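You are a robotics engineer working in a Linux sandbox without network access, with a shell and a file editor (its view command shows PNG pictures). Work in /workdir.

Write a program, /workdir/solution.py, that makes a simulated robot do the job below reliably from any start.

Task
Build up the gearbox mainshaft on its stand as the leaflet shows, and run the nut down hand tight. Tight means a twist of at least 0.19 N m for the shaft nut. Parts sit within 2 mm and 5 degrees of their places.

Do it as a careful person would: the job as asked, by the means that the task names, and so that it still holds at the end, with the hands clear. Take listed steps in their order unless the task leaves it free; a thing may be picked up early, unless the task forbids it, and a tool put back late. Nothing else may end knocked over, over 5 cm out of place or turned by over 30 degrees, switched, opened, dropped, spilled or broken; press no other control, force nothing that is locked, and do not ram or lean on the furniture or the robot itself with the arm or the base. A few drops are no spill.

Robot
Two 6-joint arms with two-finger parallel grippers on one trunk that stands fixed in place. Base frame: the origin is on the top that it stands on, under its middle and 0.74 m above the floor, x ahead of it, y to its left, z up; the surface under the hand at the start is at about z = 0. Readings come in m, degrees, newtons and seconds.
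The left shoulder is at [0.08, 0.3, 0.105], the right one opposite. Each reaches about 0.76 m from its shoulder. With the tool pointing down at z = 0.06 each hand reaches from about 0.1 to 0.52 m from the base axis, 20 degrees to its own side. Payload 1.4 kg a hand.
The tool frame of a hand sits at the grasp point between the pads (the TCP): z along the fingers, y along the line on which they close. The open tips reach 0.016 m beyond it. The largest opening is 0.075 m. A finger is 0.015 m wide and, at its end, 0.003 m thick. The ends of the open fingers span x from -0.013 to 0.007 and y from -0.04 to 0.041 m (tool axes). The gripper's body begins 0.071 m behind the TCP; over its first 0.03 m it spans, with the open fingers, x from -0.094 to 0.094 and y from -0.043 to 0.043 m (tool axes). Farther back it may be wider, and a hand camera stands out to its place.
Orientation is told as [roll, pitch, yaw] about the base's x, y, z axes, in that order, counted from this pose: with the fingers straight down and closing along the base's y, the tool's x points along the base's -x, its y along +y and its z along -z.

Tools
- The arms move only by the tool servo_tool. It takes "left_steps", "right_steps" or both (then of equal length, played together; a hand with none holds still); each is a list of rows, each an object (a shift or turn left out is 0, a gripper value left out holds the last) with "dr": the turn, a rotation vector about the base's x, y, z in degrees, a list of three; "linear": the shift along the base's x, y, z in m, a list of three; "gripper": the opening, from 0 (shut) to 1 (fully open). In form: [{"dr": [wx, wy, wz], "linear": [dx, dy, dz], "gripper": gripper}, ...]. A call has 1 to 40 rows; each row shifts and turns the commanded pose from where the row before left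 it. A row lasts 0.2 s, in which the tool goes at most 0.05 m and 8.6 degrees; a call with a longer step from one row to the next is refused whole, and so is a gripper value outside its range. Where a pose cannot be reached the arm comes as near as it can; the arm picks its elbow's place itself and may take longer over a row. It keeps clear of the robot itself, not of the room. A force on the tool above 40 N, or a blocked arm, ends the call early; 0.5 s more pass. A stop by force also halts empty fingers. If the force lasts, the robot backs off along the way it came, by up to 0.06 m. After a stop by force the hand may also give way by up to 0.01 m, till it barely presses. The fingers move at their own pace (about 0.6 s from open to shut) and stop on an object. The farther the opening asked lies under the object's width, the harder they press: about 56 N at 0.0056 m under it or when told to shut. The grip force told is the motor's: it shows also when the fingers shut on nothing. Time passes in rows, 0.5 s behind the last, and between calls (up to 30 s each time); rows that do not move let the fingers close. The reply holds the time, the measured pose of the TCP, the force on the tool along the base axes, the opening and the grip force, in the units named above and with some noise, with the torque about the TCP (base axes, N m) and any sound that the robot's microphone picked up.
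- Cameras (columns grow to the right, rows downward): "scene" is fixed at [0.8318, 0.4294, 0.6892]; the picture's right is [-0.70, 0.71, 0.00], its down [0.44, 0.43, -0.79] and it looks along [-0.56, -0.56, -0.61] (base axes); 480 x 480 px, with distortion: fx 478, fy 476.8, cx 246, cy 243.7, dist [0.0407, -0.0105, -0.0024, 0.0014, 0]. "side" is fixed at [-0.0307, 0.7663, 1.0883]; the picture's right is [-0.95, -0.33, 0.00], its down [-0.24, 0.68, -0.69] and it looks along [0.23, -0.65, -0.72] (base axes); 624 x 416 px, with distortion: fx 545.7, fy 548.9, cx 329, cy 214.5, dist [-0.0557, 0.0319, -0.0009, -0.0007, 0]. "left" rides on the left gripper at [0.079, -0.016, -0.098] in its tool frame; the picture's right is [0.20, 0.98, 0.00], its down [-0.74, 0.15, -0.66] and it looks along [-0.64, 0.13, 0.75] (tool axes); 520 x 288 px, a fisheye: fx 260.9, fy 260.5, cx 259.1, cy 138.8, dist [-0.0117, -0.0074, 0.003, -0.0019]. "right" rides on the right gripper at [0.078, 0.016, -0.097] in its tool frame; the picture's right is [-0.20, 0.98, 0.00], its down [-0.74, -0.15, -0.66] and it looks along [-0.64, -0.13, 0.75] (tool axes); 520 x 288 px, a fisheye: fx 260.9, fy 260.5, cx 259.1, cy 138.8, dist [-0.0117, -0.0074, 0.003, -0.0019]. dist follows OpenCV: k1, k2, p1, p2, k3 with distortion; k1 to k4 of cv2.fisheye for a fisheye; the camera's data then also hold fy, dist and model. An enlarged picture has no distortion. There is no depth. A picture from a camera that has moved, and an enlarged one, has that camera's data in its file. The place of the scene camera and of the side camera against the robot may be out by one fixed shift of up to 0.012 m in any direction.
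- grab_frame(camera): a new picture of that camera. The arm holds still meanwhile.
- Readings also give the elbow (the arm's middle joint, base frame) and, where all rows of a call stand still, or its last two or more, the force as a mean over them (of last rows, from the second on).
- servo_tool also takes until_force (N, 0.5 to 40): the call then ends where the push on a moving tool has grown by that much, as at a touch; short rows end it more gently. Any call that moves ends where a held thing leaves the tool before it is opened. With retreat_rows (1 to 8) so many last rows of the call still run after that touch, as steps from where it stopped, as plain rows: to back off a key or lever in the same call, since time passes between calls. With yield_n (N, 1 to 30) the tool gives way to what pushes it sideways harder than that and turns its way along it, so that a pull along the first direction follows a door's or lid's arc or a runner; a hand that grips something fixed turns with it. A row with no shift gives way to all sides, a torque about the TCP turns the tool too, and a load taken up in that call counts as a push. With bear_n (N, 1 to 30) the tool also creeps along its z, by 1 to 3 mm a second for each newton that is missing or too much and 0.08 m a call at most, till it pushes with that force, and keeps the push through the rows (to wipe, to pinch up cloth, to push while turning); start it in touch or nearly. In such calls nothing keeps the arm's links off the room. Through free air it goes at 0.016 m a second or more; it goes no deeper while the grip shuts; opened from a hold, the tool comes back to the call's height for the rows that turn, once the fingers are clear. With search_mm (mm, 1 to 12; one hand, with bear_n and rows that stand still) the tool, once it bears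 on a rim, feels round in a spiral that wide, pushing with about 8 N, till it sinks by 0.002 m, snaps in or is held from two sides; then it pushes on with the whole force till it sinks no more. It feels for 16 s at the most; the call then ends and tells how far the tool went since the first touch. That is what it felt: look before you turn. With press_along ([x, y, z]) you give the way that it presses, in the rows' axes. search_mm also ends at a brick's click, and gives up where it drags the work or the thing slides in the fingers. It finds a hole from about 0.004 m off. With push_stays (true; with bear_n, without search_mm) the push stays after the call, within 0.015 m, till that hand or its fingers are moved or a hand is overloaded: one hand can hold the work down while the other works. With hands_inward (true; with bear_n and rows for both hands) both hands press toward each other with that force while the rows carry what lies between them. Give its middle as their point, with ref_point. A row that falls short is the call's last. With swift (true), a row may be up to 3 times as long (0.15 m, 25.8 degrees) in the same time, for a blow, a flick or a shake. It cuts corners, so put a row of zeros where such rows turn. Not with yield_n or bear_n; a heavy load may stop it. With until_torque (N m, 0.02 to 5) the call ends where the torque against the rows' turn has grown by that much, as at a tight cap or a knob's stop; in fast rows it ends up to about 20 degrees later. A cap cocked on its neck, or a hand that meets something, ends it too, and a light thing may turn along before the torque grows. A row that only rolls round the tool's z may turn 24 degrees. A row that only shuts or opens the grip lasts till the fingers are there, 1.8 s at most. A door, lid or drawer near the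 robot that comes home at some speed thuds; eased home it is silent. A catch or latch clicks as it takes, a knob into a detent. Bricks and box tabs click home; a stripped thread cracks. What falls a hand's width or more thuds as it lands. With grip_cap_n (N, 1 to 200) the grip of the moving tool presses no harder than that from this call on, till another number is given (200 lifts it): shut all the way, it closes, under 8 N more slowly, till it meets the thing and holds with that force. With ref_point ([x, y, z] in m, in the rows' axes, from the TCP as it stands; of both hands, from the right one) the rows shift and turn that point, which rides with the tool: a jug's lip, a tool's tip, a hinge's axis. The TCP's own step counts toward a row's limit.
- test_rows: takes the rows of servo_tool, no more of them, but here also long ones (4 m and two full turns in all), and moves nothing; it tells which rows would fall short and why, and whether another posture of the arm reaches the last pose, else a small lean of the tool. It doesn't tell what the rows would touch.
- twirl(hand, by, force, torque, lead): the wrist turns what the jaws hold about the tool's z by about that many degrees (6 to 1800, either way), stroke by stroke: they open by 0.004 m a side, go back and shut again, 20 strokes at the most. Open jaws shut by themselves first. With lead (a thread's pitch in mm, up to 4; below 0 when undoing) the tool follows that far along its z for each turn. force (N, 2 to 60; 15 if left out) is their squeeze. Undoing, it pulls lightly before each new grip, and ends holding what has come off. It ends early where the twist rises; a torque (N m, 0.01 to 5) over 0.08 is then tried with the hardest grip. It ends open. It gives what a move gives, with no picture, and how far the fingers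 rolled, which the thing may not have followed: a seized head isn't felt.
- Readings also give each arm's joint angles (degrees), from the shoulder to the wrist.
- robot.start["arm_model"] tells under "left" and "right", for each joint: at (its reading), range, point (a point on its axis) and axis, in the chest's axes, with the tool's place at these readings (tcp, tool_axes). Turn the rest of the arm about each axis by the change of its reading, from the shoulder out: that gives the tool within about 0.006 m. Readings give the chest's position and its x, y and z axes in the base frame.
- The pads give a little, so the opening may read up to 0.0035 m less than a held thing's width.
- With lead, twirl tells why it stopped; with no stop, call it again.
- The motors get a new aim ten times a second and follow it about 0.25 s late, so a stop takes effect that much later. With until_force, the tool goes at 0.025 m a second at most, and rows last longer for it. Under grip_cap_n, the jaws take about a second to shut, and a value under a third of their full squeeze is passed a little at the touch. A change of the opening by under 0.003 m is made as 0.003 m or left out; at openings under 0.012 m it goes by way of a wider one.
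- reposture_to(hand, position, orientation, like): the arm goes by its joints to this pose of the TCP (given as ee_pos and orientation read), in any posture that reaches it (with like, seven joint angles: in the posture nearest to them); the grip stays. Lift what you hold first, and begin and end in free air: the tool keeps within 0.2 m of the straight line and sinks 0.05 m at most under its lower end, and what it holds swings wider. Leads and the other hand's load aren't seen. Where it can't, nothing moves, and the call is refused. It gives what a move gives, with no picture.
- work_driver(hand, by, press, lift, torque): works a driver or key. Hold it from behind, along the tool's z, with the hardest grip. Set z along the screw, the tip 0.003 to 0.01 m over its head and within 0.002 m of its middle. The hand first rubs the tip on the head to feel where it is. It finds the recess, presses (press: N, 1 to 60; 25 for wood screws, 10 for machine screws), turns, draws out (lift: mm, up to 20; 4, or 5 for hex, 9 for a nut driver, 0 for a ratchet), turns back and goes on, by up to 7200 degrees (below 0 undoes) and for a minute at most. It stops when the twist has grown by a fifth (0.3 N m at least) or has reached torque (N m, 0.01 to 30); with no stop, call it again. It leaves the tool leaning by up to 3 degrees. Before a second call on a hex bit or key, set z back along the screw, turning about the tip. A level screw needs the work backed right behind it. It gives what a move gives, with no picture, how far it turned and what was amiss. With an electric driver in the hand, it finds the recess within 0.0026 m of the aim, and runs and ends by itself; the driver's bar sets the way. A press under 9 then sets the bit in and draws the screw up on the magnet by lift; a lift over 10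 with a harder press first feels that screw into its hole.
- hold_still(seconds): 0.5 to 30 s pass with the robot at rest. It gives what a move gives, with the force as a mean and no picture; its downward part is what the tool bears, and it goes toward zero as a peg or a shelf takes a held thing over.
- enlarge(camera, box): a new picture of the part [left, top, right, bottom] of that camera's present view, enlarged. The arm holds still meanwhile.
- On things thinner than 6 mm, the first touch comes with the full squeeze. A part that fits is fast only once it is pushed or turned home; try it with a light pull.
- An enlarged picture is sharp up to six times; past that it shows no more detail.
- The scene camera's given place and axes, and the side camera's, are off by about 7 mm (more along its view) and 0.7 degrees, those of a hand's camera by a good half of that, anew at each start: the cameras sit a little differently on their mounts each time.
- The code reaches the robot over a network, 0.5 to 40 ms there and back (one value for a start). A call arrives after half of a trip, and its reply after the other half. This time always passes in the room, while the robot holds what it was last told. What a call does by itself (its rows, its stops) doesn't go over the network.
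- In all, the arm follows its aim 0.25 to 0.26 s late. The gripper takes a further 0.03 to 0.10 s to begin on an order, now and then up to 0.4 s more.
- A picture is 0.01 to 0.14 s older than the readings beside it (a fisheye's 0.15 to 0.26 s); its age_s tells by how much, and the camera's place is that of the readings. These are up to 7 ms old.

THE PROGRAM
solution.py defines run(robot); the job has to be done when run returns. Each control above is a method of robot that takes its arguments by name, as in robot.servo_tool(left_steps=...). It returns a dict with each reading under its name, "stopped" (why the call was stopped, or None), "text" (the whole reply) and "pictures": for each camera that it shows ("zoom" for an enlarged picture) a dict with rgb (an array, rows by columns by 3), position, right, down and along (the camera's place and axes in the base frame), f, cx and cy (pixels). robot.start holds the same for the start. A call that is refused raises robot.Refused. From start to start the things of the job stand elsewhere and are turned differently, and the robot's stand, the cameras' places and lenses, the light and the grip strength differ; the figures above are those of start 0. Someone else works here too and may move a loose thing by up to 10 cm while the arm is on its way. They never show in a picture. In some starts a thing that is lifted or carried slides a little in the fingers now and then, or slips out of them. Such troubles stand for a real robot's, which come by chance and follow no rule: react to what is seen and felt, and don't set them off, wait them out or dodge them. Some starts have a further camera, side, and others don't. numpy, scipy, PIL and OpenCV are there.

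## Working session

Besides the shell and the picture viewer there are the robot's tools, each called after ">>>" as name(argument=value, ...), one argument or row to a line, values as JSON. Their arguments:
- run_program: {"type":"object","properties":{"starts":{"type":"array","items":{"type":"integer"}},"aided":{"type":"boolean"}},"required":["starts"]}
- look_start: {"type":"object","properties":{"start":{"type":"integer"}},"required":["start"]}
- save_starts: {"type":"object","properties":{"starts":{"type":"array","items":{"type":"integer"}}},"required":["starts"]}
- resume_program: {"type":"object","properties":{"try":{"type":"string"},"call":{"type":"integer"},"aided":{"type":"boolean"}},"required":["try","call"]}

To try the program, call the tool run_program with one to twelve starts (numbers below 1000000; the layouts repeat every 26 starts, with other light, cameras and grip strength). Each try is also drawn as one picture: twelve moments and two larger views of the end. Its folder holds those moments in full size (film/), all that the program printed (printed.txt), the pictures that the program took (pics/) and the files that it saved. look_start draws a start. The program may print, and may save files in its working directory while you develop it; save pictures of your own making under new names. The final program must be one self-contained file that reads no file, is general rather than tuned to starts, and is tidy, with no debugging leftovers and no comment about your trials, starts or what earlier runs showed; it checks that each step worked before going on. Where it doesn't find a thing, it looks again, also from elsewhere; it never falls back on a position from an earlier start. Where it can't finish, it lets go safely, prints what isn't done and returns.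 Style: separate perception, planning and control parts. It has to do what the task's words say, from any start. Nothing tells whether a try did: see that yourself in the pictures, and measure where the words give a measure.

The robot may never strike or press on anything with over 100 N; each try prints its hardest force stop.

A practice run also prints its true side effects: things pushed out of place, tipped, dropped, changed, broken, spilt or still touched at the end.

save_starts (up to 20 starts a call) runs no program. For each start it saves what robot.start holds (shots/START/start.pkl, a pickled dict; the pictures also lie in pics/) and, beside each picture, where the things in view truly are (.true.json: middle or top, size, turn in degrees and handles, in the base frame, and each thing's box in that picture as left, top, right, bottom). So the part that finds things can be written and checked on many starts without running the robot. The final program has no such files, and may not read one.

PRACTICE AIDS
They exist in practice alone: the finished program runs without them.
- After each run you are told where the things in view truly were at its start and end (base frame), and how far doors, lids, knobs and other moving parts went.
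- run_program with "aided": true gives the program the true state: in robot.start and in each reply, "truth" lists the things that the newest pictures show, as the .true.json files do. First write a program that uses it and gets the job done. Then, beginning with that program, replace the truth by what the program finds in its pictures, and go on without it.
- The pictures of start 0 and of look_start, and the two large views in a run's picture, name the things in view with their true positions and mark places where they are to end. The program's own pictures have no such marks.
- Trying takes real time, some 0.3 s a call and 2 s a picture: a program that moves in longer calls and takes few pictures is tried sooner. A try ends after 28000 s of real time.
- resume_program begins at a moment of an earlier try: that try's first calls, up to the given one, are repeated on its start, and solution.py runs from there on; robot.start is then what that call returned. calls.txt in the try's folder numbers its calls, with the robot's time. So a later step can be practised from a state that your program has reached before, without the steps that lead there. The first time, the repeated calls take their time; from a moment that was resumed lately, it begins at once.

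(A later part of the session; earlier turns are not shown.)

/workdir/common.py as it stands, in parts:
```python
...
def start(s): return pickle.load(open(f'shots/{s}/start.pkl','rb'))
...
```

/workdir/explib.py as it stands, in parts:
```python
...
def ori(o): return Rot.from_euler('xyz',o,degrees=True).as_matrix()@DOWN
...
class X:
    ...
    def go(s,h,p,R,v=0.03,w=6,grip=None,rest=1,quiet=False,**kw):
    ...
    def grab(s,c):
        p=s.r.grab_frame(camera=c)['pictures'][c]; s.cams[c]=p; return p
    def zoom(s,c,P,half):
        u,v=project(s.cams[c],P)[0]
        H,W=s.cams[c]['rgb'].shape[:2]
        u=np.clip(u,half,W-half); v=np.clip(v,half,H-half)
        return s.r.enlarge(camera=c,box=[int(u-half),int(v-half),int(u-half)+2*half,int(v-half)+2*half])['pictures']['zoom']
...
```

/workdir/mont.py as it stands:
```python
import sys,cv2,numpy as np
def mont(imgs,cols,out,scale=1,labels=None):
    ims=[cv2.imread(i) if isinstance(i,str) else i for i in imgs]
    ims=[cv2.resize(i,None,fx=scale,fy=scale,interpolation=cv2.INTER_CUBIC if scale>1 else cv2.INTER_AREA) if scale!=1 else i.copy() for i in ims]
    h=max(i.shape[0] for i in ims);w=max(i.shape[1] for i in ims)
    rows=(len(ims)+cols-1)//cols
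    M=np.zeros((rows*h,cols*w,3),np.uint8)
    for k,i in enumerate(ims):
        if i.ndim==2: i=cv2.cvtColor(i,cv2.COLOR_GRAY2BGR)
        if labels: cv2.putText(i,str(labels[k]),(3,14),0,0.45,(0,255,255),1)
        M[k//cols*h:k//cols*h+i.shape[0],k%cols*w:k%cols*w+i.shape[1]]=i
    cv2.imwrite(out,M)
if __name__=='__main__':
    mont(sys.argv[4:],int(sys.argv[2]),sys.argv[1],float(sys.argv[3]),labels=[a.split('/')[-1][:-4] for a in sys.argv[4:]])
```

>>> run_program(
  starts=[3,16],
  aided=true,
)

```text
start 3: the program ran to its end; ended at 99 s after 100 calls; force stops 0; side effects: none; picture: runs/005_start3/film.png
truly, at the start (base frame, m): thrust washer middle [0.143, 0.182, 0.019], turned -58.0 degrees; large needle bearing middle [0.44, -0.184, 0.014], turned 103.0 degrees; large gear middle [0.436, 0.337, 0.014], turned 103.0 degrees; synchro ring middle [0.188, 0.11, 0.02], turned -58.0 degrees; synchro hub middle [0.338, 0.095, 0.008], turned -54.0 degrees; selector sleeve middle [0.483, 0.21, 0.012], turned -93.0 degrees; synchro ring middle [0.233, 0.037, 0.02], turned -58.0 degrees; small needle bearing middle [0.168, -0.207, 0.013], turned -87.0 degrees; small gear middle [0.225, -0.351, 0.013], turned -59.0 degrees; spacer middle [0.324, -0.287, 0.006], turned -122.0 degrees; ball bearing middle [0.175, -0.104, 0.007], turned 159.0 degrees; shaft nut middle [0.364, 0.216, 0.008], turned -150.0 degrees; leaflet middle [0.594, -0.071, 0.133], turned -93.0 degrees; parts board middle [0.188, 0.11, 0.008], turned -58.0 degrees
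truly, at the end (base frame, m): thrust washer middle [0.143, 0.182, 0.019], turned -58.0 degrees; large needle bearing middle [0.44, -0.184, 0.014], turned 103.0 degrees; large gear middle [0.436, 0.337, 0.014], turned 103.0 degrees; synchro ring middle [0.188, 0.11, 0.02], turned -58.0 degrees; synchro hub middle [0.338, 0.095, 0.008], turned -54.0 degrees; selector sleeve middle [0.483, 0.21, 0.012], turned -93.0 degrees; synchro ring middle [0.233, 0.037, 0.02], turned -58.0 degrees; small needle bearing middle [0.168, -0.207, 0.013], turned -87.0 degrees; small gear middle [0.225, -0.351, 0.013], turned -59.0 degrees; spacer middle [0.324, -0.287, 0.006], turned -122.0 degrees; ball bearing middle [0.175, -0.104, 0.007], turned 159.0 degrees; shaft nut middle [0.364, 0.216, 0.008], turned -150.0 degrees; leaflet middle [0.594, -0.071, 0.133], turned -93.0 degrees; parts board middle [0.188, 0.11, 0.008], turned -58.0 degrees
   1.6   ] [11.  20.2 35.2] F [-3.7, -1.1, 0.2] T [-0.08, -0.02, 0.0] w 0.075 0.0 
 t 36.7 right p [ 0.31   -0.1906  0.0441] o [-0.4, -10.7, 39.4] err [-14.   96.4   2.1] [-7.4 18.2 36.1] F [4.2, -3.6, 2.6] T [0.47, 0.22, -0.14] w 0.0746 0.1 
 t 42.1 right p [ 0.2005 -0.0348  0.1133] o [8.4, 8.9, 82.3] err [10.3183 43.325  29.3   ] [-5.7 10.9 22. ] F [-1.6, -3.1, -1.1] T [0.0, -0.04, -0.06] w 0.075 0.0 
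 t 44.3 right p [ 0.1854 -0.0581  0.0718] o [-0.7, -18.0, 82.9] err [10.4 45.9 27.8] [-11.6   3.3  22.9] F [1.3, 1.6, 0.9] T [-0.06, 0.1, 0.01] w 0.075 0.2 
 t 55.6 left p [0.1585 0.1574 0.0949] o [-0.9, -0.2, -55.3] err [-1.7597 -0.0622  3.4   ] [-0.7  0.6 -0.4] F [0.5, 0.9, 0.9] T [0.02, 0.09, -0.03] w 0.075 0.0 
 t 56.7 left p [0.1512 0.1674 0.0772] o [-0.2, -10.2, -55.0] err [  8.2 -14.6  25.7] [16.1 11.5 -0.2] F [0.3, -1.5, 1.4] T [0.01, 0.05, 0.04] w 0.075 0.1 
 t 61.8 left p [0.4061 0.295  0.1817] o [0.3, -8.2, -5.7] err [-59.7558 -44.9379  83.7   ] [  0.3  -8.2 -11.3] F [-2.9, 0.0, -2.3] T [0.02, -0.12, -0.06] w 0.075 0.0 
 t 63.9 left p [0.3682 0.2917 0.1387] o [5.3, -33.5, -7.2] err [-67.8 -45.3  80.7] [  4.5  -3.6 -10. ] F [3.4, 0.2, 0.4] T [0.01, 0.07, -0.05] w 0.075 0.1 
 t 71.1 left p [0.1384 0.0393 0.1824] o [0.1, -7.4, -65.7] err [-66.3617 -45.8194  88.4   ] [-6.4 -3.7 -9.6] F [-1.3, -0.5, 1.2] T [-0.04, -0.01, 0.03] w 0.075 0.0 
 t 73.2 left p [0.1202 0.0676 0.1363] o [5.5, -33.7, -69.0] err [-67.8 -42.4  82.3] [ -1.1  -5.9 -10.1] F [1.2, -1.7, 1.9] T [0.07, 0.04, -0.06] w 0.075 0.1 
 t 79.1 left p [0.2962 0.0326 0.1694] o [0.5, -6.9, -45.9] err [-65.9451 -44.5951  83.4   ] [-4.2 -5.5 -9.5] F [-3.1, 3.5, -2.2] T [-0.03, -0.07, 0.04] w 0.075 0.1 
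 t 81.3 left p [0.2702 0.0519 0.1248] o [5.2, -33.4, -48.8] err [-67.8 -43.1  78.8] [ 1.  -5.5 -9.7] F [2.4, -1.7, 1.6] T [0.03, 0.09, -0.04] w 0.075 0.0 
 t 86.3 left p [0.4355 0.1609 0.2482] o [3.5, -25.1, -22.6] err [-76.8432 -42.8568 154.2   ] [ -4.2 -25.   -9.6] F [-3.8, 0.4, -3.7] T [-0.06, -0.18, 0.03] w 0.075 0.1 
 t 88.3 left p [0.3955 0.17   0.2008] o [6.2, -39.9, -24.6] err [-87.5 -40.  146.8] [ -1.1 -20.6  -9.3] F [2.9, -0.2, 1.9] T [0.02, 0.11, -0.03] w 0.075 0.1 
 t 93.8 left p [0.3091 0.1651 0.2439] o [3.0, -24.7, -26.0] err [-83.8164 -42.9099 157.9   ] [ -6.  -24.2  -9.7] F [-0.3, -0.3, 1.2] T [-0.01, -0.05, 0.02] w 0.075 0.1 
 t 96.0 left p [0.2748 0.1774 0.1961] o [11.0, -49.7, -31.9] err [-89.2 -38.6 150.1] [ -0.1 -21.4  -9.2] F [2.5, -0.9, 2.4] T [0.03, 0.07, -0.05] w 0.075 0.0

start 16: the program ran to its end; ended at 106 s after 100 calls; force stops 0; side effects: none; picture: runs/005_start16/film.png
truly, at the start (base frame, m): thrust washer middle [0.157, 0.209, 0.019], turned -89.0 degrees; large needle bearing middle [0.294, -0.255, 0.014], turned -94.0 degrees; large gear middle [0.395, 0.034, 0.014], turned -167.0 degrees; synchro ring middle [0.158, 0.124, 0.02], turned -89.0 degrees; synchro hub middle [0.144, -0.193, 0.008], turned 102.0 degrees; selector sleeve middle [0.338, 0.194, 0.012], turned -113.0 degrees; synchro ring middle [0.16, 0.039, 0.02], turned -89.0 degrees; small needle bearing middle [0.399, -0.408, 0.013], turned -40.0 degrees; small gear middle [0.386, -0.268, 0.013], turned -124.0 degrees; spacer middle [0.265, -0.393, 0.006], turned 85.0 degrees; ball bearing middle [0.414, -0.129, 0.007], turned -119.0 degrees; shaft nut middle [0.439, 0.152, 0.008], turned -126.0 degrees; leaflet middle [0.604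, -0.141, 0.133], turned -84.0 degrees; parts board middle [0.158, 0.124, 0.008], turned -89.0 degrees
truly, at the end (base frame, m): thrust washer middle [0.157, 0.209, 0.019], turned -89.0 degrees; large needle bearing middle [0.294, -0.255, 0.014], turned -94.0 degrees; large gear middle [0.395, 0.034, 0.014], turned -167.0 degrees; synchro ring middle [0.158, 0.124, 0.02], turned -89.0 degrees; synchro hub middle [0.144, -0.193, 0.008], turned 102.0 degrees; selector sleeve middle [0.338, 0.194, 0.012], turned -113.0 degrees; synchro ring middle [0.16, 0.039, 0.02], turned -89.0 degrees; small needle bearing middle [0.399, -0.408, 0.013], turned -40.0 degrees; small gear middle [0.386, -0.268, 0.013], turned -124.0 degrees; spacer middle [0.265, -0.393, 0.006], turned 85.0 degrees; ball bearing middle [0.414, -0.129, 0.007], turned -119.0 degrees; shaft nut middle [0.439, 0.152, 0.008], turned -126.0 degrees; parts board middle [0.158, 0.124, 0.008], turned -89.0 degrees; leaflet middle [0.604, -0.141, 0.133], turned -84.0 degrees
.8, -2.6] T [0.02, -0.05, 0.04] w 0.0751 0.1 
 t 43.2 right p [ 0.385  -0.4209  0.1314] o [-1.3, -42.5, -16.5] err [-14.  -12.9  75.4] [ -4.7 -11.6   0.4] F [3.4, -1.6, 1.3] T [-0.01, 0.08, 0.02] w 0.0751 0.1 
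 t 48.9 right p [ 0.4035 -0.2753  0.1742] o [0.9, -15.3, 5.8] err [-12.3565 -10.2307  78.2   ] [  2.4 -15.1   0.3] F [-3.9, -1.5, -3.6] T [0.04, -0.06, 0.04] w 0.0751 0.1 
 t 51.2 right p [ 0.3728 -0.2784  0.1326] o [-0.3, -42.7, 6.2] err [-13.2 -10.4  76.6] [  1.1 -12.7   0.4] F [2.7, 1.0, 0.8] T [-0.02, 0.04, 0.0] w 0.0751 0.1 
 t 57.3 right p [ 0.2775 -0.4139  0.1673] o [0.7, -14.2, -24.0] err [-14.8201  -8.506   85.3   ] [ -5.2 -13.2   0.5] F [0.4, -0.4, 1.7] T [0.04, 0.04, 0.08] w 0.0751 0.1 
 t 59.5 right p [ 0.2512 -0.4047  0.1234] o [-0.3, -43.1, -25.0] err [-13.8 -11.7  81.4] [ -5.7 -11.8  -0.8] F [1.5, 0.2, 1.7] T [0.06, 0.07, -0.09] w 0.0751 0.1 
 t 66.7 right p [ 0.4299 -0.1323  0.1631] o [-0.7, -15.1, 24.7] err [-11.1135 -16.3489  79.1   ] [  5.8 -14.   -1.2] F [-3.8, -2.0, -2.6] T [-0.01, -0.08, -0.01] w 0.0751 0.1 
 t 68.9 right p [ 0.4019 -0.1437  0.1182] o [-0.2, -42.4, 24.6] err [-12.1 -14.7  74.2] [  5.1 -11.3  -1.3] F [2.8, 2.0, 0.4] T [-0.05, 0.0, -0.05] w 0.0751 0.0 
 t 80.0 left p [0.1789 0.1877 0.097 ] o [-0.9, -0.1, -43.7] err [ 0.0209 -0.7743  5.5   ] [-0.7  0.5 -0.5] F [0.5, -0.6, 1.6] T [0.01, 0.08, -0.02] w 0.0751 0.0 
 t 81.0 left p [0.1689 0.1963 0.0832] o [-0.7, -7.3, -43.6] err [ 11.9 -12.7  31.7] [15.1 17.  -0.6] F [1.0, -0.7, 1.8] T [0.04, 0.09, 0.04] w 0.0751 0.1 
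 t 85.9 left p [0.1829 0.0898 0.0807] o [-1.1, 20.9, -60.8] err [ 10.3054  -7.9893 -13.3   ] [17.7 11.1  0.3] F [-1.5, 2.9, -0.8] T [0.01, 0.07, 0.01] w 0.0751 0.1 
 t 88.2 left p [0.1728 0.1092 0.0379] o [-0.2, -9.0, -60.7] err [ 14.8 -14.8 -16.1] [18.2 10.4  0.1] F [1.1, -2.5, 1.3] T [0.04, 0.07, 0.02] w 0.0751 0.1 
 t 93.1 left p [0.3613 0.1768 0.1474] o [-0.2, 1.2, -22.0] err [-4.7314 -6.5118 53.4   ] [ 0.3  1.2 -1.1] F [-3.3, 0.4, -2.7] T [-0.04, -0.05, -0.05] w 0.0751 0.0 
 t 95.2 left p [0.3311 0.1874 0.1077] o [-0.2, -16.3, -21.7] err [-6.9 -6.6 53.7] [ 1.2  3.5 -0.9] F [4.0, -0.5, 1.7] T [-0.01, 0.08, -0.06] w 0.0751 0.1 
 t 99.3 left p [0.4201 0.1505 0.2376] o [-0.5, -21.2, -21.2] err [-46.8449   9.4125 151.6   ] [ -8.1 -19.6   0. ] F [0.2, 0.4, 1.0] T [-0.02, -0.05, 0.02] w 0.0751 0.0 
 t 101.5 left p [0.3869 0.1632 0.1884] o [-1.1, -47.2, -20.8] err [-52.1  11.2 142.4] [ -7.  -15.7  -0.2] F [3.1, -0.7, 1.9] T [0.05, 0.03, -0.03] w 0.0751 0.1
```

```bash
cd /workdir; ls -la --time-style=full-iso runs/00[56]*/ | head -40
```

```text
runs/005_start16/:
total 30932
drwxr-xr-x 4 agent agent     4096 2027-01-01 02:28:53.202615596 +0000 .
drwxr-xr-x 6 agent agent     4096 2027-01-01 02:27:38.182612432 +0000 ..
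-rw-r--r-- 1 agent agent     2016 1970-01-01 00:00:00.000000000 +0000 calls.txt
drwxr-xr-x 2 agent agent     4096 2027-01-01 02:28:53.194615596 +0000 film
-rw-r--r-- 1 agent agent  1264661 1970-01-01 00:00:00.000000000 +0000 film.png
-rw-r--r-- 1 agent agent 30369383 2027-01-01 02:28:48.710615406 +0000 parts.pkl
drwxr-xr-x 2 agent agent     4096 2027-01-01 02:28:47.014344405 +0000 pics
-rw-r--r-- 1 agent agent     4241 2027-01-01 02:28:45.826615285 +0000 printed.txt
-rw-r--r-- 1 agent agent     4171 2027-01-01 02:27:37.383890202 +0000 solution.py

runs/005_start3/:
total 30964
drwxr-xr-x 4 agent agent     4096 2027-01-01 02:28:49.070615422 +0000 .
drwxr-xr-x 6 agent agent     4096 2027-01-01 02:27:38.182612432 +0000 ..
-rw-r--r-- 1 agent agent     2011 1970-01-01 00:00:00.000000000 +0000 calls.txt
drwxr-xr-x 2 agent agent     4096 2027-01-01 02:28:49.062615421 +0000 film
-rw-r--r-- 1 agent agent  1295785 1970-01-01 00:00:00.000000000 +0000 film.png
-rw-r--r-- 1 agent agent 30370271 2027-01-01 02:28:44.602615233 +0000 parts.pkl
drwxr-xr-x 2 agent agent     4096 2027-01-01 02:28:43.006233568 +0000 pics
-rw-r--r-- 1 agent agent     4172 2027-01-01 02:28:41.954615121 +0000 printed.txt
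-rw-r--r-- 1 agent agent     4171 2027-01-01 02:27:38.186725016 +0000 solution.py
```

```bash
cd /workdir; head -16 runs/005_start3/printed.txt | cut -c1-200; python3 - <<'E'
import pickle,cv2
from mont import mont
A=pickle.load(open('runs/005_start3/parts.pkl','rb'))
for t,h,r,f,z in A[:14]:
    if 'short' in r['text'] or 'reach' in r['text']: print(t['name'],[l for l in r['text'].split('\n') if not l.startswith(('left_','right_','chest'))]); 
B=pickle.load(open('runs/005_start16/parts.pkl','rb'))
mont([a[4]['rgb'][...,::-1] for a in A+B],10,'v/a.png',0.35,labels=[str(i)+a[0]['name'][:16] for i,a in enumerate(A+B)])
E
```

```text
<class 'list'> [{'name': 'thrust washer', 'centre': [0.143, 0.182, 0.019], 'size': [0.042, 0.042, 0.005], 'yaw': -58.0, 'tilt': 0, 'foot_top_z': [0.016, 0.021]}, {'name': 'large needle bearing', 'cent
 t 4.9 right p [ 0.4674 -0.1735  0.1087] o [0.7, -4.2, 16.6] err [-1.2929  1.7411 10.7   ] [ 1.9 -3.8 -0.3] F [-5.0, -1.7, -2.2] T [0.03, -0.05, 0.0] w 0.075 0.1 
 t 7.1 right p [ 0.432  -0.1842  0.0598] o [1.1, -30.8, 16.3] err [-8.  -0.2  1.8] [ 1.1 -0.5 -0.1] F [3.0, 1.0, 1.0] T [0.05, 0.11, 0.03] w 0.075 0.2 
 t 13.9 right p [0.2399 0.0657 0.1053] o [0.0, -4.0, 63.7] err [-6.8008  2.0113 11.3   ] [ 3.6 -1.8  0.9] F [-2.8, -5.0, -1.8] T [0.06, -0.05, 0.03] w 0.075 0.0 
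 t 16.1 right p [0.2247 0.0361 0.0567] o [0.9, -30.8, 62.9] err [-8.3 -0.9  2.7] [1.1 0.3 0.5] F [1.8, 3.4, 1.3] T [-0.08, 0.05, 0.05] w 0.075 0.0 
 t 22.5 right p [ 0.1858 -0.1918  0.1098] o [-0.9, -2.7, 40.5] err [-4.9331 -4.3757 13.8   ] [ 1.1 -2.6 -0.3] F [-1.1, 1.0, 1.5] T [-0.05, 0.04, -0.04] w 0.075 0.0 
 t 23.7 right p [ 0.1775 -0.1989  0.0921] o [-0.3, -12.9, 40.3] err [ 9.5  8.1 36.1] [-11.3  12.8  -0.5] F [2.0, 1.6, 1.3] T [-0.05, 0.02, -0.02] w 0.075 0.0 
 t 28.5 right p [ 0.2257 -0.2581  0.0994] o [14.0, 9.7, 20.1] err [-27.9621 101.7592   3.4   ] [13.9 10.2 35.8] F [-0.9, 0.6, 0.6] T [-0.07, 0.05, -0.04] w 0.075 0.0 
 t 30.1 right p [ 0.2069 -0.2489  0.0718] o [5.3, -4.3, 20.1] err [-18.1 102.1  15.8] [ 4.5 26.3 38.2] F [2.4, -0.9, 1.3] T [0.02, 0.1, 0.02] w 0.075 0.0 
 t 34.5 right p [ 0.327  -0.1866  0.0836] o [17.5, 14.6, 40.8] err [-26.9637  98.9245   1.6   ] [11.  20.2 35.2] F [-3.7, -1.1, 0.2] T [-0.08, -0.02, 0.0] w 0.075 0.0 
 t 36.7 right p [ 0.31   -0.1906  0.0441] o [-0.4, -10.7, 39.4] err [-14.   96.4   2.1] [-7.4 18.2 36.1] F [4.2, -3.6, 2.6] T [0.47, 0.22, -0.14] w 0.0746 0.1 
 t 42.1 right p [ 0.2005 -0.0348  0.1133] o [8.4, 8.9, 82.3] err [10.3183 43.325  29.3   ] [-5.7 10.9 22. ] F [-1.6, -3.1, -1.1] T [0.0, -0.04, -0.06] w 0.075 0.0 
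 t 44.3 right p [ 0.1854 -0.0581  0.0718] o [-0.7, -18.0, 82.9] err [10.4 45.9 27.8] [-11.6   3.3  22.9] F [1.3, 1.6, 0.9] T [-0.06, 0.1, 0.01] w 0.075 0.2 
 t 55.6 left p [0.1585 0.1574 0.0949] o [-0.9, -0.2, -55.3] err [-1.7597 -0.0622  3.4   ] [-0.7  0.6 -0.4] F [0.5, 0.9, 0.9] T [0.02, 0.09, -0.03] w 0.075 0.0 
 t 56.7 left p [0.1512 0.1674 0.0772] o [-0.2, -10.2, -55.0] err [  8.2 -14.6  25.7] [16.1 11.5 -0.2] F [0.3, -1.5, 1.4] T [0.01, 0.05, 0.04] w 0.075 0.1 
 t 61.8 left p [0.4061 0.295  0.1817] o [0.3, -8.2, -5.7] err [-59.7558 -44.9379  83.7   ] [  0.3  -8.2 -11.3] F [-2.9, 0.0, -2.3] T [0.02, -0.12, -0.06] w 0.075 0.0 
large needle bearing ['t: 4.9', 'right hand out of reach, approached as far as the arm can: row 5 (row 5: joint 4 at its end (1 is at the shoulder); short by 0.01 m and 3.0 degrees)', "right joints allow a turn about the tool's z of: [120.0, -120.0]"]
small needle bearing ['t: 23.7', "right hand out of reach, approached as far as the arm can: row 3 (row 3: the arm would meet the robot's body; short by 0.01 m and 6.0 degrees)", "right joints allow a turn about the tool's z of: [110.0, 0.0]"]
small gear ['t: 30.1', "right hand out of reach, approached as far as the arm can: row 5 (row 5: the arm would meet the robot's body; short by 0.009 m and 5.0 degrees)", "right joints allow a turn about the tool's z of: [120.0, -110.0]"]
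spacer ['t: 34.5', 'right hand out of reach, approached as far as the arm can: row 5 (row 5: joint 4 at its end (1 is at the shoulder); short by 0.023 m and 5.0 degrees)', "right joints allow a turn about the tool's z of: [140.0, -100.0]"]
ball bearing ['t: 42.1', 'right hand out of reach, approached as far as the arm can: row 4 (row 4: joint 4 at its end (1 is at the shoulder); short by 0.01 m and 3.0 degrees)', "right joints allow a turn about the tool's z of: [140.0, -100.0]"]
thrust washer ['t: 56.7', "left hand out of reach, approached as far as the arm can: row 3 (row 3: the arm would meet the robot's body; short by 0.01 m and 6.0 degrees)", "left joints allow a turn about the tool's z of: [0.0, -120.0]"]
```

View /workdir/v/a.png

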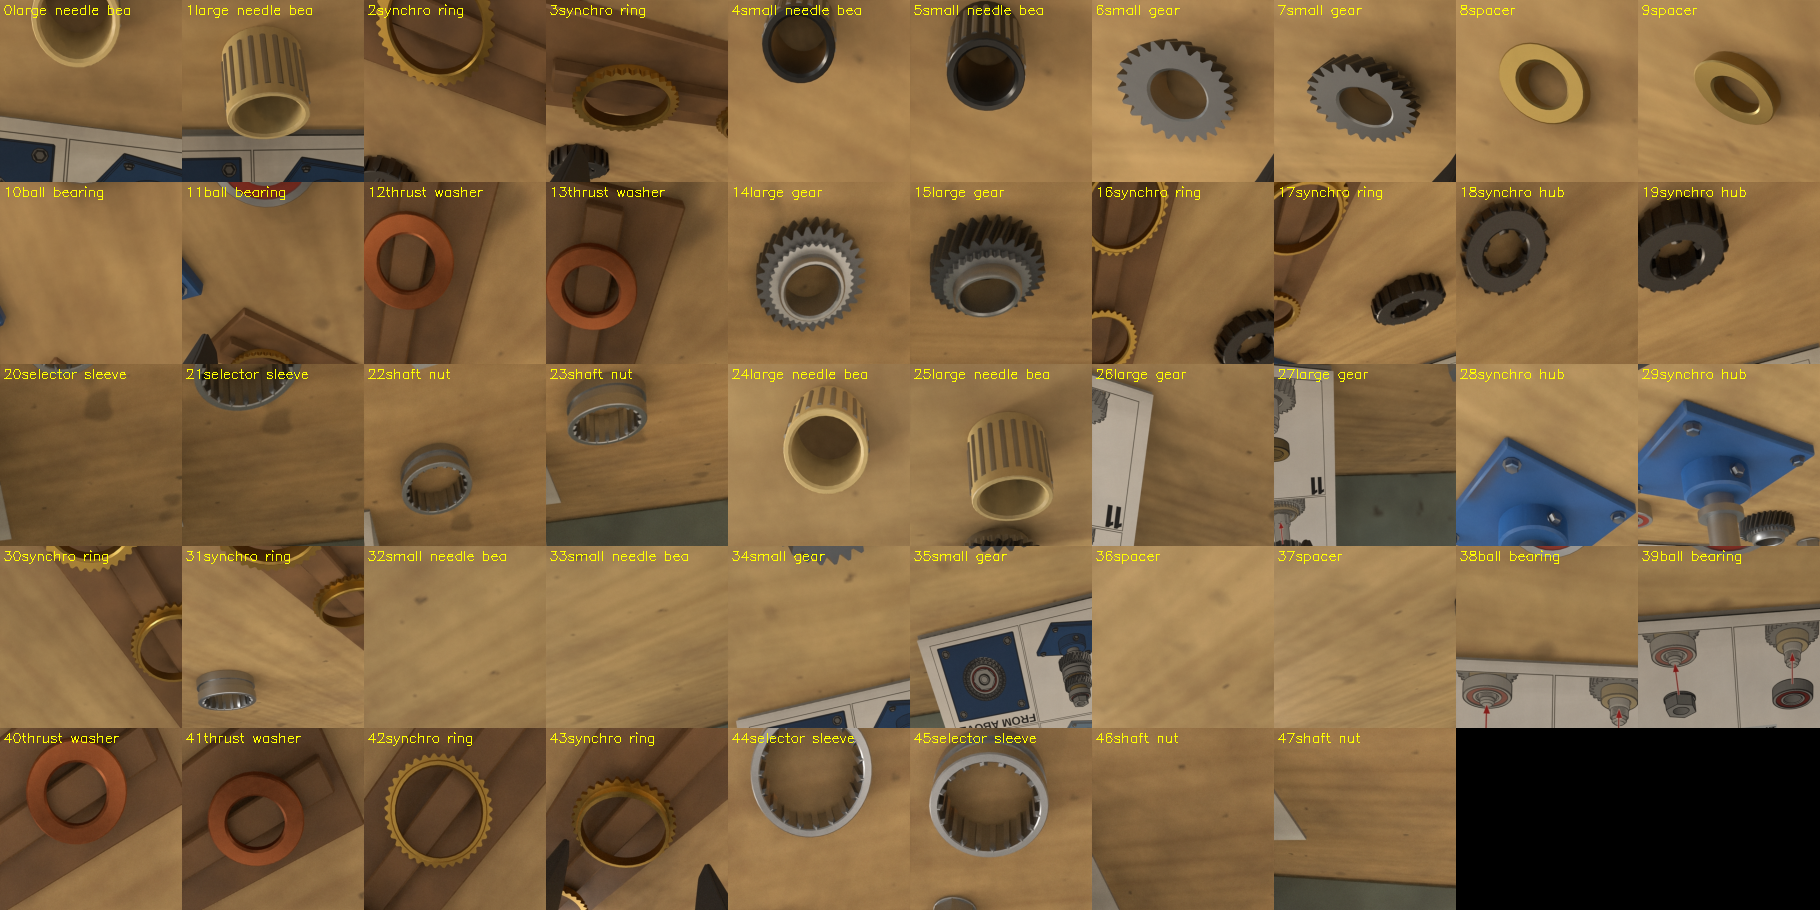

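```bash
cd /workdir; cat > e3.py <<'E'
def rows_to(p0,R0,p,R):
    return {'linear':(np.array(p)-p0).tolist(),'dr':np.degrees(Rot.from_matrix(R@R0.T).as_rotvec()).tolist()}
def run(robot):
    x=X(robot); h='right'
    x.go(h,[0.38,-0.3,0.1],ori([0,-20,0]))
    p0,R0=x.cmd[h]
    t0=time.time()
    r=robot.test_rows(right_steps=[rows_to(p0,R0,[0.15,-0.3,0.02],ori([0,-30,0]))]); print(r)
    r=robot.test_rows(right_steps=[rows_to(p0,R0,[0.35,-0.3,0.02],ori([0,-30,0]))]); print(r)
    print(time.time()-t0)
    def scan(az,z,lean,spin):
        u=np.array([np.cos(np.radians(az)),np.sin(np.radians(az)),0]); b=np.array([0.06,-0.3,z])
        R=ori([0,-lean,az+spin])
        rows=[rows_to(p0,R0,np.array([0.06,-0.3,0.1])+0.32*u,ori([0,-20,az])),rows_to(np.array([0.06,-0.3,0.1])+0.32*u,ori([0,-20,az]),b+0.30*u,R)]+[{'linear':(-0.01*u).tolist()} for _ in range(26)]
        t=robot.test_rows(right_steps=rows)['text']
        import re
        m=re.search(r'rows? (\d+)[^a-z]*(.{0,60})',t)
        return t,m
    print(scan(0,0.02,30,0)[0])
    for az in (0,90,-70):
      for z in (0.01,0.06,0.12,0.2):
        for lean in (0,15,30):
          for spin in ((0,30,60,90,-30,-60) if az==0 and z<0.1 else (0,)):
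            t,m=scan(az,z,lean,spin)
            print(az,z,lean,spin,'first bad r',(0.30-0.01*(int(m.group(1))-2)).__round__(2) if m else None,m.group(2) if m else t[:50])
E
cat explib.py e3.py > solution.py
```

```text
(no output)
```

>>> run_program(
  starts=[3],
)

```text
start 3: the program ran to its end; ended at 3 s after 70 calls; force stops 0; side effects: none; picture: runs/006_start3/film.png
truly, at the start (base frame, m): thrust washer middle [0.143, 0.182, 0.019], turned -58.0 degrees; large needle bearing middle [0.44, -0.184, 0.014], turned 103.0 degrees; large gear middle [0.436, 0.337, 0.014], turned 103.0 degrees; synchro ring middle [0.188, 0.11, 0.02], turned -58.0 degrees; synchro hub middle [0.338, 0.095, 0.008], turned -54.0 degrees; selector sleeve middle [0.483, 0.21, 0.012], turned -93.0 degrees; synchro ring middle [0.233, 0.037, 0.02], turned -58.0 degrees; small needle bearing middle [0.168, -0.207, 0.013], turned -87.0 degrees; small gear middle [0.225, -0.351, 0.013], turned -59.0 degrees; spacer middle [0.324, -0.287, 0.006], turned -122.0 degrees; ball bearing middle [0.175, -0.104, 0.007], turned 159.0 degrees; shaft nut middle [0.364, 0.216, 0.008], turned -150.0 degrees; leaflet middle [0.594, -0.071, 0.133], turned -93.0 degrees; parts board middle [0.188, 0.11, 0.008], turned -58.0 degrees
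truly, at the end (base frame, m): thrust washer middle [0.143, 0.182, 0.019], turned -58.0 degrees; large needle bearing middle [0.44, -0.184, 0.014], turned 103.0 degrees; large gear middle [0.436, 0.337, 0.014], turned 103.0 degrees; synchro ring middle [0.188, 0.11, 0.02], turned -58.0 degrees; synchro hub middle [0.338, 0.095, 0.008], turned -54.0 degrees; selector sleeve middle [0.483, 0.21, 0.012], turned -93.0 degrees; synchro ring middle [0.233, 0.037, 0.02], turned -58.0 degrees; small needle bearing middle [0.168, -0.207, 0.013], turned -87.0 degrees; small gear middle [0.225, -0.351, 0.013], turned -59.0 degrees; spacer middle [0.324, -0.287, 0.006], turned -122.0 degrees; ball bearing middle [0.175, -0.104, 0.007], turned 159.0 degrees; shaft nut middle [0.364, 0.216, 0.008], turned -150.0 degrees; parts board middle [0.188, 0.11, 0.008], turned -58.0 degrees; leaflet middle [0.594, -0.071, 0.133], turned -93.0 degrees
6: the arm would meet the robot's body; short by 0.007 
0 0.2 0 0 first bad r 0.3 row 2: joint 4 at its end (1 is at the shoulder); short by 0
0 0.2 15 0 first bad r 0.12 row 20: joint 4 at its end (1 is at the shoulder); short by 
0 0.2 30 0 first bad r 0.07 row 25: joint 4 at its end (1 is at the shoulder); short by 
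90 0.01 0 0 first bad r 0.31 row 1: the arm would meet the robot's body; short by 0.023 m
90 0.01 15 0 first bad r 0.31 row 1: the arm would meet the robot's body; short by 0.023 m
90 0.01 30 0 first bad r 0.31 row 1: the arm would meet the robot's body; short by 0.023 m
90 0.06 0 0 first bad r 0.31 row 1: the arm would meet the robot's body; short by 0.023 m
90 0.06 15 0 first bad r 0.31 row 1: the arm would meet the robot's body; short by 0.023 m
90 0.06 30 0 first bad r 0.31 row 1: the arm would meet the robot's body; short by 0.023 m
90 0.12 0 0 first bad r 0.31 row 1: the arm would meet the robot's body; short by 0.023 m
90 0.12 15 0 first bad r 0.31 row 1: the arm would meet the robot's body; short by 0.023 m
90 0.12 30 0 first bad r 0.31 row 1: the arm would meet the robot's body; short by 0.023 m
90 0.2 0 0 first bad r 0.31 row 1: the arm would meet the robot's body; short by 0.023 m
90 0.2 15 0 first bad r 0.31 row 1: the arm would meet the robot's body; short by 0.023 m
90 0.2 30 0 first bad r 0.31 row 1: the arm would meet the robot's body; short by 0.023 m
-70 0.01 0 0 first bad r 0.16 row 16: the arm would meet the robot's body; short by 0.007 
-70 0.01 15 0 first bad r 0.19 row 13: the arm would meet the robot's body; short by 0.004 
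-70 0.01 30 0 first bad r 0.22 row 10: the arm would meet the robot's body; short by 0.012 
-70 0.06 0 0 first bad r 0.14 row 18: the arm would meet the robot's body; short by 0.006 
-70 0.06 15 0 first bad r 0.17 row 15: the arm would meet the robot's body; short by 0.01 m
-70 0.06 30 0 first bad r 0.2 row 12: the arm would meet the robot's body; short by 0.013 
-70 0.12 0 0 first bad r 0.08 row 24: the arm would meet the robot's body; short by 0.004 
-70 0.12 15 0 first bad r 0.1 row 22: the arm would meet the robot's body; short by 0.006 
-70 0.12 30 0 first bad r 0.16 row 16: the arm would meet the robot's body; short by 0.007 
-70 0.2 0 0 first bad r 0.3 row 2: joint 4 at its end (1 is at the shoulder); short by 0
-70 0.2 15 0 first bad r 0.12 row 20: joint 4 at its end (1 is at the shoulder); short by 
-70 0.2 30 0 first bad r 0.07 row 25: joint 4 at its end (1 is at the shoulder); short by
```

```bash
cd /workdir; head -c 2500 runs/006_start3/printed.txt
```

```text
 t 1.5 right p [ 0.3767 -0.2942  0.098 ] o [1.4, -17.9, -0.4] err [-3.3  5.8 -2. ] [1.3 2.1 0.1] F [3.2, 0.3, 0.9] T [0.08, 0.08, -0.03] w 0.075 0.1 
{'stopped': None, 'text': "right hand would fall short: row 1 (row 1: the arm would meet the robot's body; short by 0.121 m and 5.0 degrees; no clear posture reaches the last pose from here)", 'right hand would fall short': "row 1 (row 1: the arm would meet the robot's body; short by 0.121 m and 5.0 degrees; no clear posture reaches the last pose from here)", 'pictures': {}}
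{'stopped': None, 'text': 'every row is in reach', 'every row is in reach': '', 'pictures': {}}
0.12635374069213867
right hand would fall short: row 12, 13, 14, 15, 16, 17, 18, 19, 20, 21, 22, 23, 24, 25, 26, 27, 28 (row 12: the arm would meet the robot's body; short by 0.005 m and 0.0 degrees; no clear posture reaches the last pose from here)
0 0.01 0 0 first bad r 0.16 row 16: the arm would meet the robot's body; short by 0.006 
0 0.01 0 30 first bad r 0.15 row 17: the arm would meet the robot's body; short by 0.009 
0 0.01 0 60 first bad r 0.1 row 22: the arm would meet the robot's body; short by 0.011 
0 0.01 0 90 first bad r 0.12 row 20: the arm would meet the robot's body; short by 0.004 
0 0.01 0 -30 first bad r 0.1 row 22: the arm would meet the robot's body; short by 0.012 
0 0.01 0 -60 first bad r 0.11 row 21: the arm would meet the robot's body; short by 0.005 
0 0.01 15 0 first bad r 0.19 row 13: the arm would meet the robot's body; short by 0.005 
0 0.01 15 30 first bad r 0.17 row 15: the arm would meet the robot's body; short by 0.004 
0 0.01 15 60 first bad r 0.11 row 21: the arm would meet the robot's body; short by 0.011 
0 0.01 15 90 first bad r 0.12 row 20: the arm would meet the robot's body; short by 0.009 
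0 0.01 15 -30 first bad r 0.11 row 21: the arm would meet the robot's body; short by 0.01 m
0 0.01 15 -60 first bad r 0.12 row 20: the arm would meet the robot's body; short by 0.006 
0 0.01 30 0 first bad r 0.19 row 13: the arm would meet the robot's body; short by 0.011 
0 0.01 30 30 first bad r 0.17 row 15: the arm would meet the robot's body; short by 0.004 
0 0.01 30 60 first bad r 0.12 row 20: the arm would meet the robot's body; short by 0.005 
0 0.01 30 90 first bad r 0.12 row 20: the arm would meet the robot's body; short by 0.011 
0 0.01 30 -30 first bad r 0.15 row 17: the arm would meet the robot's body; short by 0.012 
0 0.01 30 -60 first bad r 0.12 row 20: the arm would meet the robot's body; short by 
```

```bash
cd /workdir; cat >> explib.py <<'E'
LIM=np.radians([[-148,173],[-88,118],[2,175],[-88,88],[2,178],[-118,118]])
def rx(a): c,s=np.cos(a),np.sin(a); return np.array([[1,0,0],[0,c,-s],[0,s,c]])
def ry(a): c,s=np.cos(a),np.sin(a); return np.array([[c,0,s],[0,1,0],[-s,0,c]])
def rz(a): c,s=np.cos(a),np.sin(a); return np.array([[c,-s,0],[s,c,0],[0,0,1]])
R0_=np.array([[1,0,0],[0,0,1],[0,-1,0.]]); MM=np.diag([1,-1.,1])
def ik(p,R,side):
    if side=='left': p=MM@p; R=MM@R@MM
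    w=p-R@np.array([0.044,0,0.1663])
    d=w-np.array([0.06,-0.3,0.105])
    q1=np.arctan2(d[1],d[0]); r=np.hypot(d[0],d[1])-0.02
    Q=rz(-q1)@R@R0_.T
    q5=np.arccos(np.clip(Q[1,1],-1,1)); a=np.arctan2(Q[0,1],Q[2,1]); q6=np.arctan2(Q[1,0],-Q[1,2])
    x=r-0.074*np.sin(a); z=d[2]-0.074*np.cos(a)
    L1=0.264; L2=np.hypot(0.06,0.245); off=np.arctan2(0.06,0.245)
    c=(x*x+z*z-L1*L1-L2*L2)/(2*L1*L2)
    if abs(c)>1: return None
    e=np.arccos(c); q2=np.arctan2(x,z)-np.arctan2(L2*np.sin(e),L1+L2*np.cos(e)); q3=e+off
    q4=(a-q2-q3+np.pi)%(2*np.pi)-np.pi
    return np.array([q1,q2,q3,q4,q5,q6])
def fk(q,side):
    R=rz(q[0]); p=np.array([0.06,-0.3,0.105])+R@[0.02,0,0]
    R=R@ry(q[1]); p=p+R@[0,0,0.264]; R=R@ry(q[2]); p=p+R@[-0.06,0,0.245]; R=R@ry(q[3]); p=p+R@[0,0,0.074]
    R=R@rx(q[4])@ry(q[5])@R0_; p=p+R@[0.044,0,0.1663]
    return (MM@p,MM@R@MM) if side=='left' else (p,R)
def margin(q): return -99 if q is None else np.degrees(min((q-LIM[:,0]).min(),(LIM[:,1]-q).min()))
def jrows(h,a,b,step=0.1):
    q0=ik(*a,h); q1=ik(*b,h); n=int(np.ceil(np.abs(q1-q0).max()/step*1.3))+1
    P=[a]+[fk(q0+(q1-q0)*k/n,h) for k in range(1,n)]+[b]
    return [{'linear':(P[k+1][0]-P[k][0]).tolist(),'dr':np.degrees(Rot.from_matrix(P[k+1][1]@P[k][1].T).as_rotvec()).tolist()} for k in range(n)]
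def jgo(x,h,p,R,rest=2):
    p=np.array(p,float)
    if margin(ik(p,R,h))<2: return False
    rows=jrows(h,x.cmd[h],(p,R))+[{'linear':[0,0,0]}]*rest
    if len(rows)>40 or 'short' in x.r.test_rows(**{h+'_steps':rows})['text']: return False
    x.last=x.r.servo_tool(**{h+'_steps':rows}); x.cmd[h]=(p,R)
    if x.last['stopped'] or 'out of reach' in x.last['text']: print('TROUBLE',x.last['text']); raise SystemExit
    return True
def viewpose(h,c,dist,el,az,upang):
    # camera looks at c from distance dist, elevation el; c lies upang degrees off the camera axis toward the fingers' way
    lean=90-el-41+upang
    R=ori([0,-lean,az]); d=np.array([np.cos(np.radians(el))*np.cos(np.radians(az)),np.cos(np.radians(el))*np.sin(np.radians(az)),-np.sin(np.radians(el))])
    cam=np.array(c)-dist*d
    return cam-R@np.array([0.079,0.016 if h=='right' else -0.016,-0.098]),R
def rec(x): return {k:v for k,v in x.last.items() if k!='pictures'}
def azim(h,c): return np.degrees(np.arctan2(c[1]-(0.3 if h=='left' else -0.3),c[0]-0.06))
def high(x,h,az): return jgo(x,h,np.array([0.06+0.27*np.cos(np.radians(az)),(0.3 if h=='left' else -0.3)+0.27*np.sin(np.radians(az)),0.225]),ori([0,-28,az]))
E
cat > e2.py <<'E'
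def run(robot):
    x=X(robot)
    things=robot.start['truth']
    out=[]; fing=[]
    high(x,'left',20); high(x,'right',-20)
    for h in('right','left'):
        jgo(x,h,[0.3,0.4 if h=='left' else -0.4,0.12],ori([0,5,20 if h=='left' else -20]))
        for g in (1,0.6,0.3,0):
            x.last=robot.servo_tool(**{h+'_steps':[{'gripper':g},{},{}]})
            f=x.grab(h); z=robot.enlarge(camera=h,box=[130,50,390,288])['pictures']['zoom']
            fing.append((h,rec(x),f,z))
        robot.servo_tool(**{h+'_steps':[{'gripper':1}]})
        high(x,h,20 if h=='left' else -20)
        for t in things:
            c=np.array(t['centre'])
            if t['name'] in('leaflet','parts board'): continue
            if (c[1]>0.03)!=(h=='left'): continue
            az=azim(h,c)
            high(x,h,az)
            for dist,el,up in((0.17,66,15),(0.16,45,12),(0.15,28,8)):
                if not jgo(x,h,*viewpose(h,c,dist,el,az,up),rest=3): print('skip',t['name'],el); continue
                f=x.grab(h)
                z=x.zoom(h,c,int(max(44,261*(t['size'][0]/2+0.012)/dist)))
                out.append((t,h,rec(x),f,z))
            high(x,h,az)
        high(x,h,20 if h=='left' else -20)
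    pickle.dump(out,open('parts.pkl','wb')); pickle.dump(fing,open('fing.pkl','wb'))
E
cat explib.py e2.py > solution.py; python3 -c "
exec(open('explib.py').read())
q=np.array([.3,.4,1.2,.9,1.3,.5]); print(ik(*fk(q,'left'),'left'), ik(*fk(q,'right'),'right'))"
```

```text
[0.3 0.4 1.2 0.9 1.3 0.5] [0.3 0.4 1.2 0.9 1.3 0.5]
```

>>> run_program(
  starts=[3,21,8],
  aided=true,
)

```text
start 3: the program ran to its end; ended at 194 s after 212 calls; force stops 0; side effects: none; picture: runs/007_start3/film.png
truly, at the start (base frame, m): thrust washer middle [0.143, 0.182, 0.019], turned -58.0 degrees; large needle bearing middle [0.44, -0.184, 0.014], turned 103.0 degrees; large gear middle [0.436, 0.337, 0.014], turned 103.0 degrees; synchro ring middle [0.188, 0.11, 0.02], turned -58.0 degrees; synchro hub middle [0.338, 0.095, 0.008], turned -54.0 degrees; selector sleeve middle [0.483, 0.21, 0.012], turned -93.0 degrees; synchro ring middle [0.233, 0.037, 0.02], turned -58.0 degrees; small needle bearing middle [0.168, -0.207, 0.013], turned -87.0 degrees; small gear middle [0.225, -0.351, 0.013], turned -59.0 degrees; spacer middle [0.324, -0.287, 0.006], turned -122.0 degrees; ball bearing middle [0.175, -0.104, 0.007], turned 159.0 degrees; shaft nut middle [0.364, 0.216, 0.008], turned -150.0 degrees; leaflet middle [0.594, -0.071, 0.133], turned -93.0 degrees; parts board middle [0.188, 0.11, 0.008], turned -58.0 degrees
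truly, at the end (base frame, m): thrust washer middle [0.144, 0.182, 0.019], turned -58.0 degrees; large needle bearing middle [0.44, -0.184, 0.014], turned 103.0 degrees; large gear middle [0.436, 0.337, 0.014], turned 103.0 degrees; synchro ring middle [0.191, 0.105, 0.02], turned -58.0 degrees; synchro hub middle [0.342, 0.092, 0.008], turned -51.0 degrees; selector sleeve middle [0.483, 0.21, 0.012], turned -93.0 degrees; synchro ring middle [0.191, -0.003, 0.005], turned -105.0 degrees; small needle bearing middle [0.168, -0.207, 0.013], turned -87.0 degrees; small gear middle [0.225, -0.351, 0.013], turned -59.0 degrees; spacer middle [0.294, -0.213, 0.006], turned -127.0 degrees; ball bearing middle [0.175, -0.104, 0.007], turned 159.0 degrees; shaft nut middle [0.364, 0.216, 0.008], turned -150.0 degrees; parts board middle [0.189, 0.11, 0.008], turned -58.0 degrees; leaflet middle [0.594, -0.071, 0.133], turned -93.0 degrees
skip small needle bearing 45
skip small needle bearing 28
skip small gear 45
skip small gear 28
skip thrust washer 45
skip thrust washer 28
skip selector sleeve 66

start 21: the program ran to its end; ended at 189 s after 218 calls; force stops 0; side effects: none; picture: runs/007_start21/film.png
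truly, at the start (base frame, m): thrust washer middle [0.235, 0.22, 0.019], turned -90.0 degrees; large needle bearing middle [0.411, -0.204, 0.014], turned 167.0 degrees; large gear middle [0.34, 0.022, 0.014], turned -167.0 degrees; synchro ring middle [0.235, 0.135, 0.02], turned -90.0 degrees; synchro hub middle [0.321, -0.236, 0.008], turned 41.0 degrees; selector sleeve middle [0.43, 0.125, 0.012], turned 70.0 degrees; synchro ring middle [0.235, 0.05, 0.02], turned -90.0 degrees; small needle bearing middle [0.418, -0.345, 0.013], turned 78.0 degrees; small gear middle [0.311, -0.342, 0.013], turned -80.0 degrees; spacer middle [0.197, -0.046, 0.006], turned 51.0 degrees; ball bearing middle [0.153, -0.211, 0.007], turned 166.0 degrees; shaft nut middle [0.106, 0.069, 0.008], turned -18.0 degrees; parts board middle [0.235, 0.135, 0.008], turned -90.0 degrees; leaflet middle [0.605, -0.056, 0.133], turned -92.0 degrees
truly, at the end (base frame, m): thrust washer middle [0.235, 0.22, 0.019], turned -90.0 degrees; large needle bearing middle [0.445, -0.113, 0.014], turned 168.0 degrees; large gear middle [0.34, 0.022, 0.014], turned -167.0 degrees; synchro ring middle [0.239, 0.133, 0.02], turned -88.0 degrees; synchro hub middle [0.321, -0.236, 0.008], turned 41.0 degrees; selector sleeve middle [0.432, 0.126, 0.012], turned 71.0 degrees; synchro ring middle [0.229, 0.048, 0.02], turned -93.0 degrees; small needle bearing middle [0.418, -0.345, 0.013], turned 78.0 degrees; small gear middle [0.311, -0.342, 0.013], turned -80.0 degrees; spacer middle [0.197, -0.046, 0.006], turned 51.0 degrees; ball bearing middle [0.153, -0.211, 0.007], turned 166.0 degrees; shaft nut middle [0.107, 0.069, 0.008], turned -18.0 degrees; parts board middle [0.235, 0.135, 0.008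], turned -90.0 degrees
skip large gear 66
skip ball bearing 66
skip ball bearing 45
skip ball bearing 28
skip thrust washer 28

start 8: the program ran to its end; ended at 43 s after 52 calls; force stops 1, the hardest at 42 N; side effects: none; picture: runs/007_start8/film.png
truly, at the start (base frame, m): thrust washer middle [0.259, 0.209, 0.019], turned -69.0 degrees; large needle bearing middle [0.133, -0.353, 0.014], turned 138.0 degrees; large gear middle [0.424, 0.188, 0.014], turned 165.0 degrees; synchro ring middle [0.289, 0.13, 0.02], turned -69.0 degrees; synchro hub middle [0.333, -0.221, 0.008], turned -124.0 degrees; selector sleeve middle [0.429, -0.005, 0.012], turned -112.0 degrees; synchro ring middle [0.319, 0.05, 0.02], turned -69.0 degrees; small needle bearing middle [0.118, -0.152, 0.013], turned 36.0 degrees; small gear middle [0.344, -0.343, 0.013], turned -115.0 degrees; spacer middle [0.241, -0.279, 0.006], turned 78.0 degrees; ball bearing middle [0.44, -0.448, 0.007], turned 46.0 degrees; shaft nut middle [0.18, 0.329, 0.008], turned 20.0 degrees; parts board middle [0.289, 0.13, 0.008], turned -69.0 degrees; leaflet middle [0.618, -0.104, 0.133], turned -100.0 degrees
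truly, at the end (base frame, m): thrust washer middle [0.259, 0.209, 0.019], turned -69.0 degrees; large needle bearing middle [0.133, -0.353, 0.014], turned 138.0 degrees; large gear middle [0.424, 0.188, 0.014], turned 165.0 degrees; synchro ring middle [0.289, 0.13, 0.02], turned -69.0 degrees; synchro hub middle [0.333, -0.221, 0.008], turned -124.0 degrees; selector sleeve middle [0.429, -0.005, 0.012], turned -112.0 degrees; synchro ring middle [0.319, 0.05, 0.02], turned -69.0 degrees; small needle bearing middle [0.118, -0.152, 0.013], turned 36.0 degrees; small gear middle [0.344, -0.343, 0.013], turned -115.0 degrees; spacer middle [0.241, -0.279, 0.006], turned 78.0 degrees; ball bearing middle [0.44, -0.448, 0.007], turned 46.0 degrees; shaft nut middle [0.18, 0.329, 0.008], turned 20.0 degrees; leaflet middle [0.618, -0.104, 0.133], turned -100.0 degrees; parts board middle [0.289, 0.13, 0.008], turned -69.0 degrees
skip large needle bearing 66
skip large needle bearing 45
skip large needle bearing 28
skip selector sleeve 66
TROUBLE t: 43.2
left_ee_pos: [0.3126, 0.3898, 0.2236]
left_orientation: [-1.3, -26.8, 20.5]
left_contact_force: [0.5, -0.3, -0.2]
left_wrist_torque: [0.01, 0.01, -0.02]
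left_width: 0.075
left_grasp_force: 0.0
left_joint angles: [-20.3, -12.0, 0.0, 93.8, 71.4, 88.8, 0.2]
left_elbow: [0.0269, 0.288, 0.3631]
right_ee_pos: [0.4068, -0.0327, 0.1256]
right_orientation: [1.0, -30.0, 37.6]
right_contact_force: [-2.9, -2.2, 0.8]
right_wrist_torque: [-0.23, 0.19, -0.04]
right_width: 0.0748
right_grasp_force: 0.2
right_joint angles: [37.2, 18.5, 0.0, 85.3, 46.3, 88.8, -0.3]
right_elbow: [0.1428, -0.2372, 0.355]
right joints allow a turn about the tool's z of: [120.0, -120.0]
chest position: [0.0, -0.0, 0.1049]
chest axes: [[1.0, 0.0, 0.0], [0.0, 1.0, 0.0], [0.0, 0.0, 1.0]]
stops so far: 1, the hardest at 42 N
stopped in row 9 (right hand): the force on the tool passed its limit at 42 N (the readings are from after the stop); the commanded pose is now the measured one
```

```bash
cd /workdir; python3 - <<'E'
import pickle,cv2
from mont import mont
A=pickle.load(open('runs/007_start3/parts.pkl','rb'))+pickle.load(open('runs/007_start21/parts.pkl','rb'))
idx=sorted(range(len(A)),key=lambda i:(A[i][0]['name'],A[i][0]['tilt']))
mont([A[i][4]['rgb'][...,::-1] for i in idx],12,'v/a.png',0.3,labels=[str(i) for i in idx])
E
```

```text
(no output)
```

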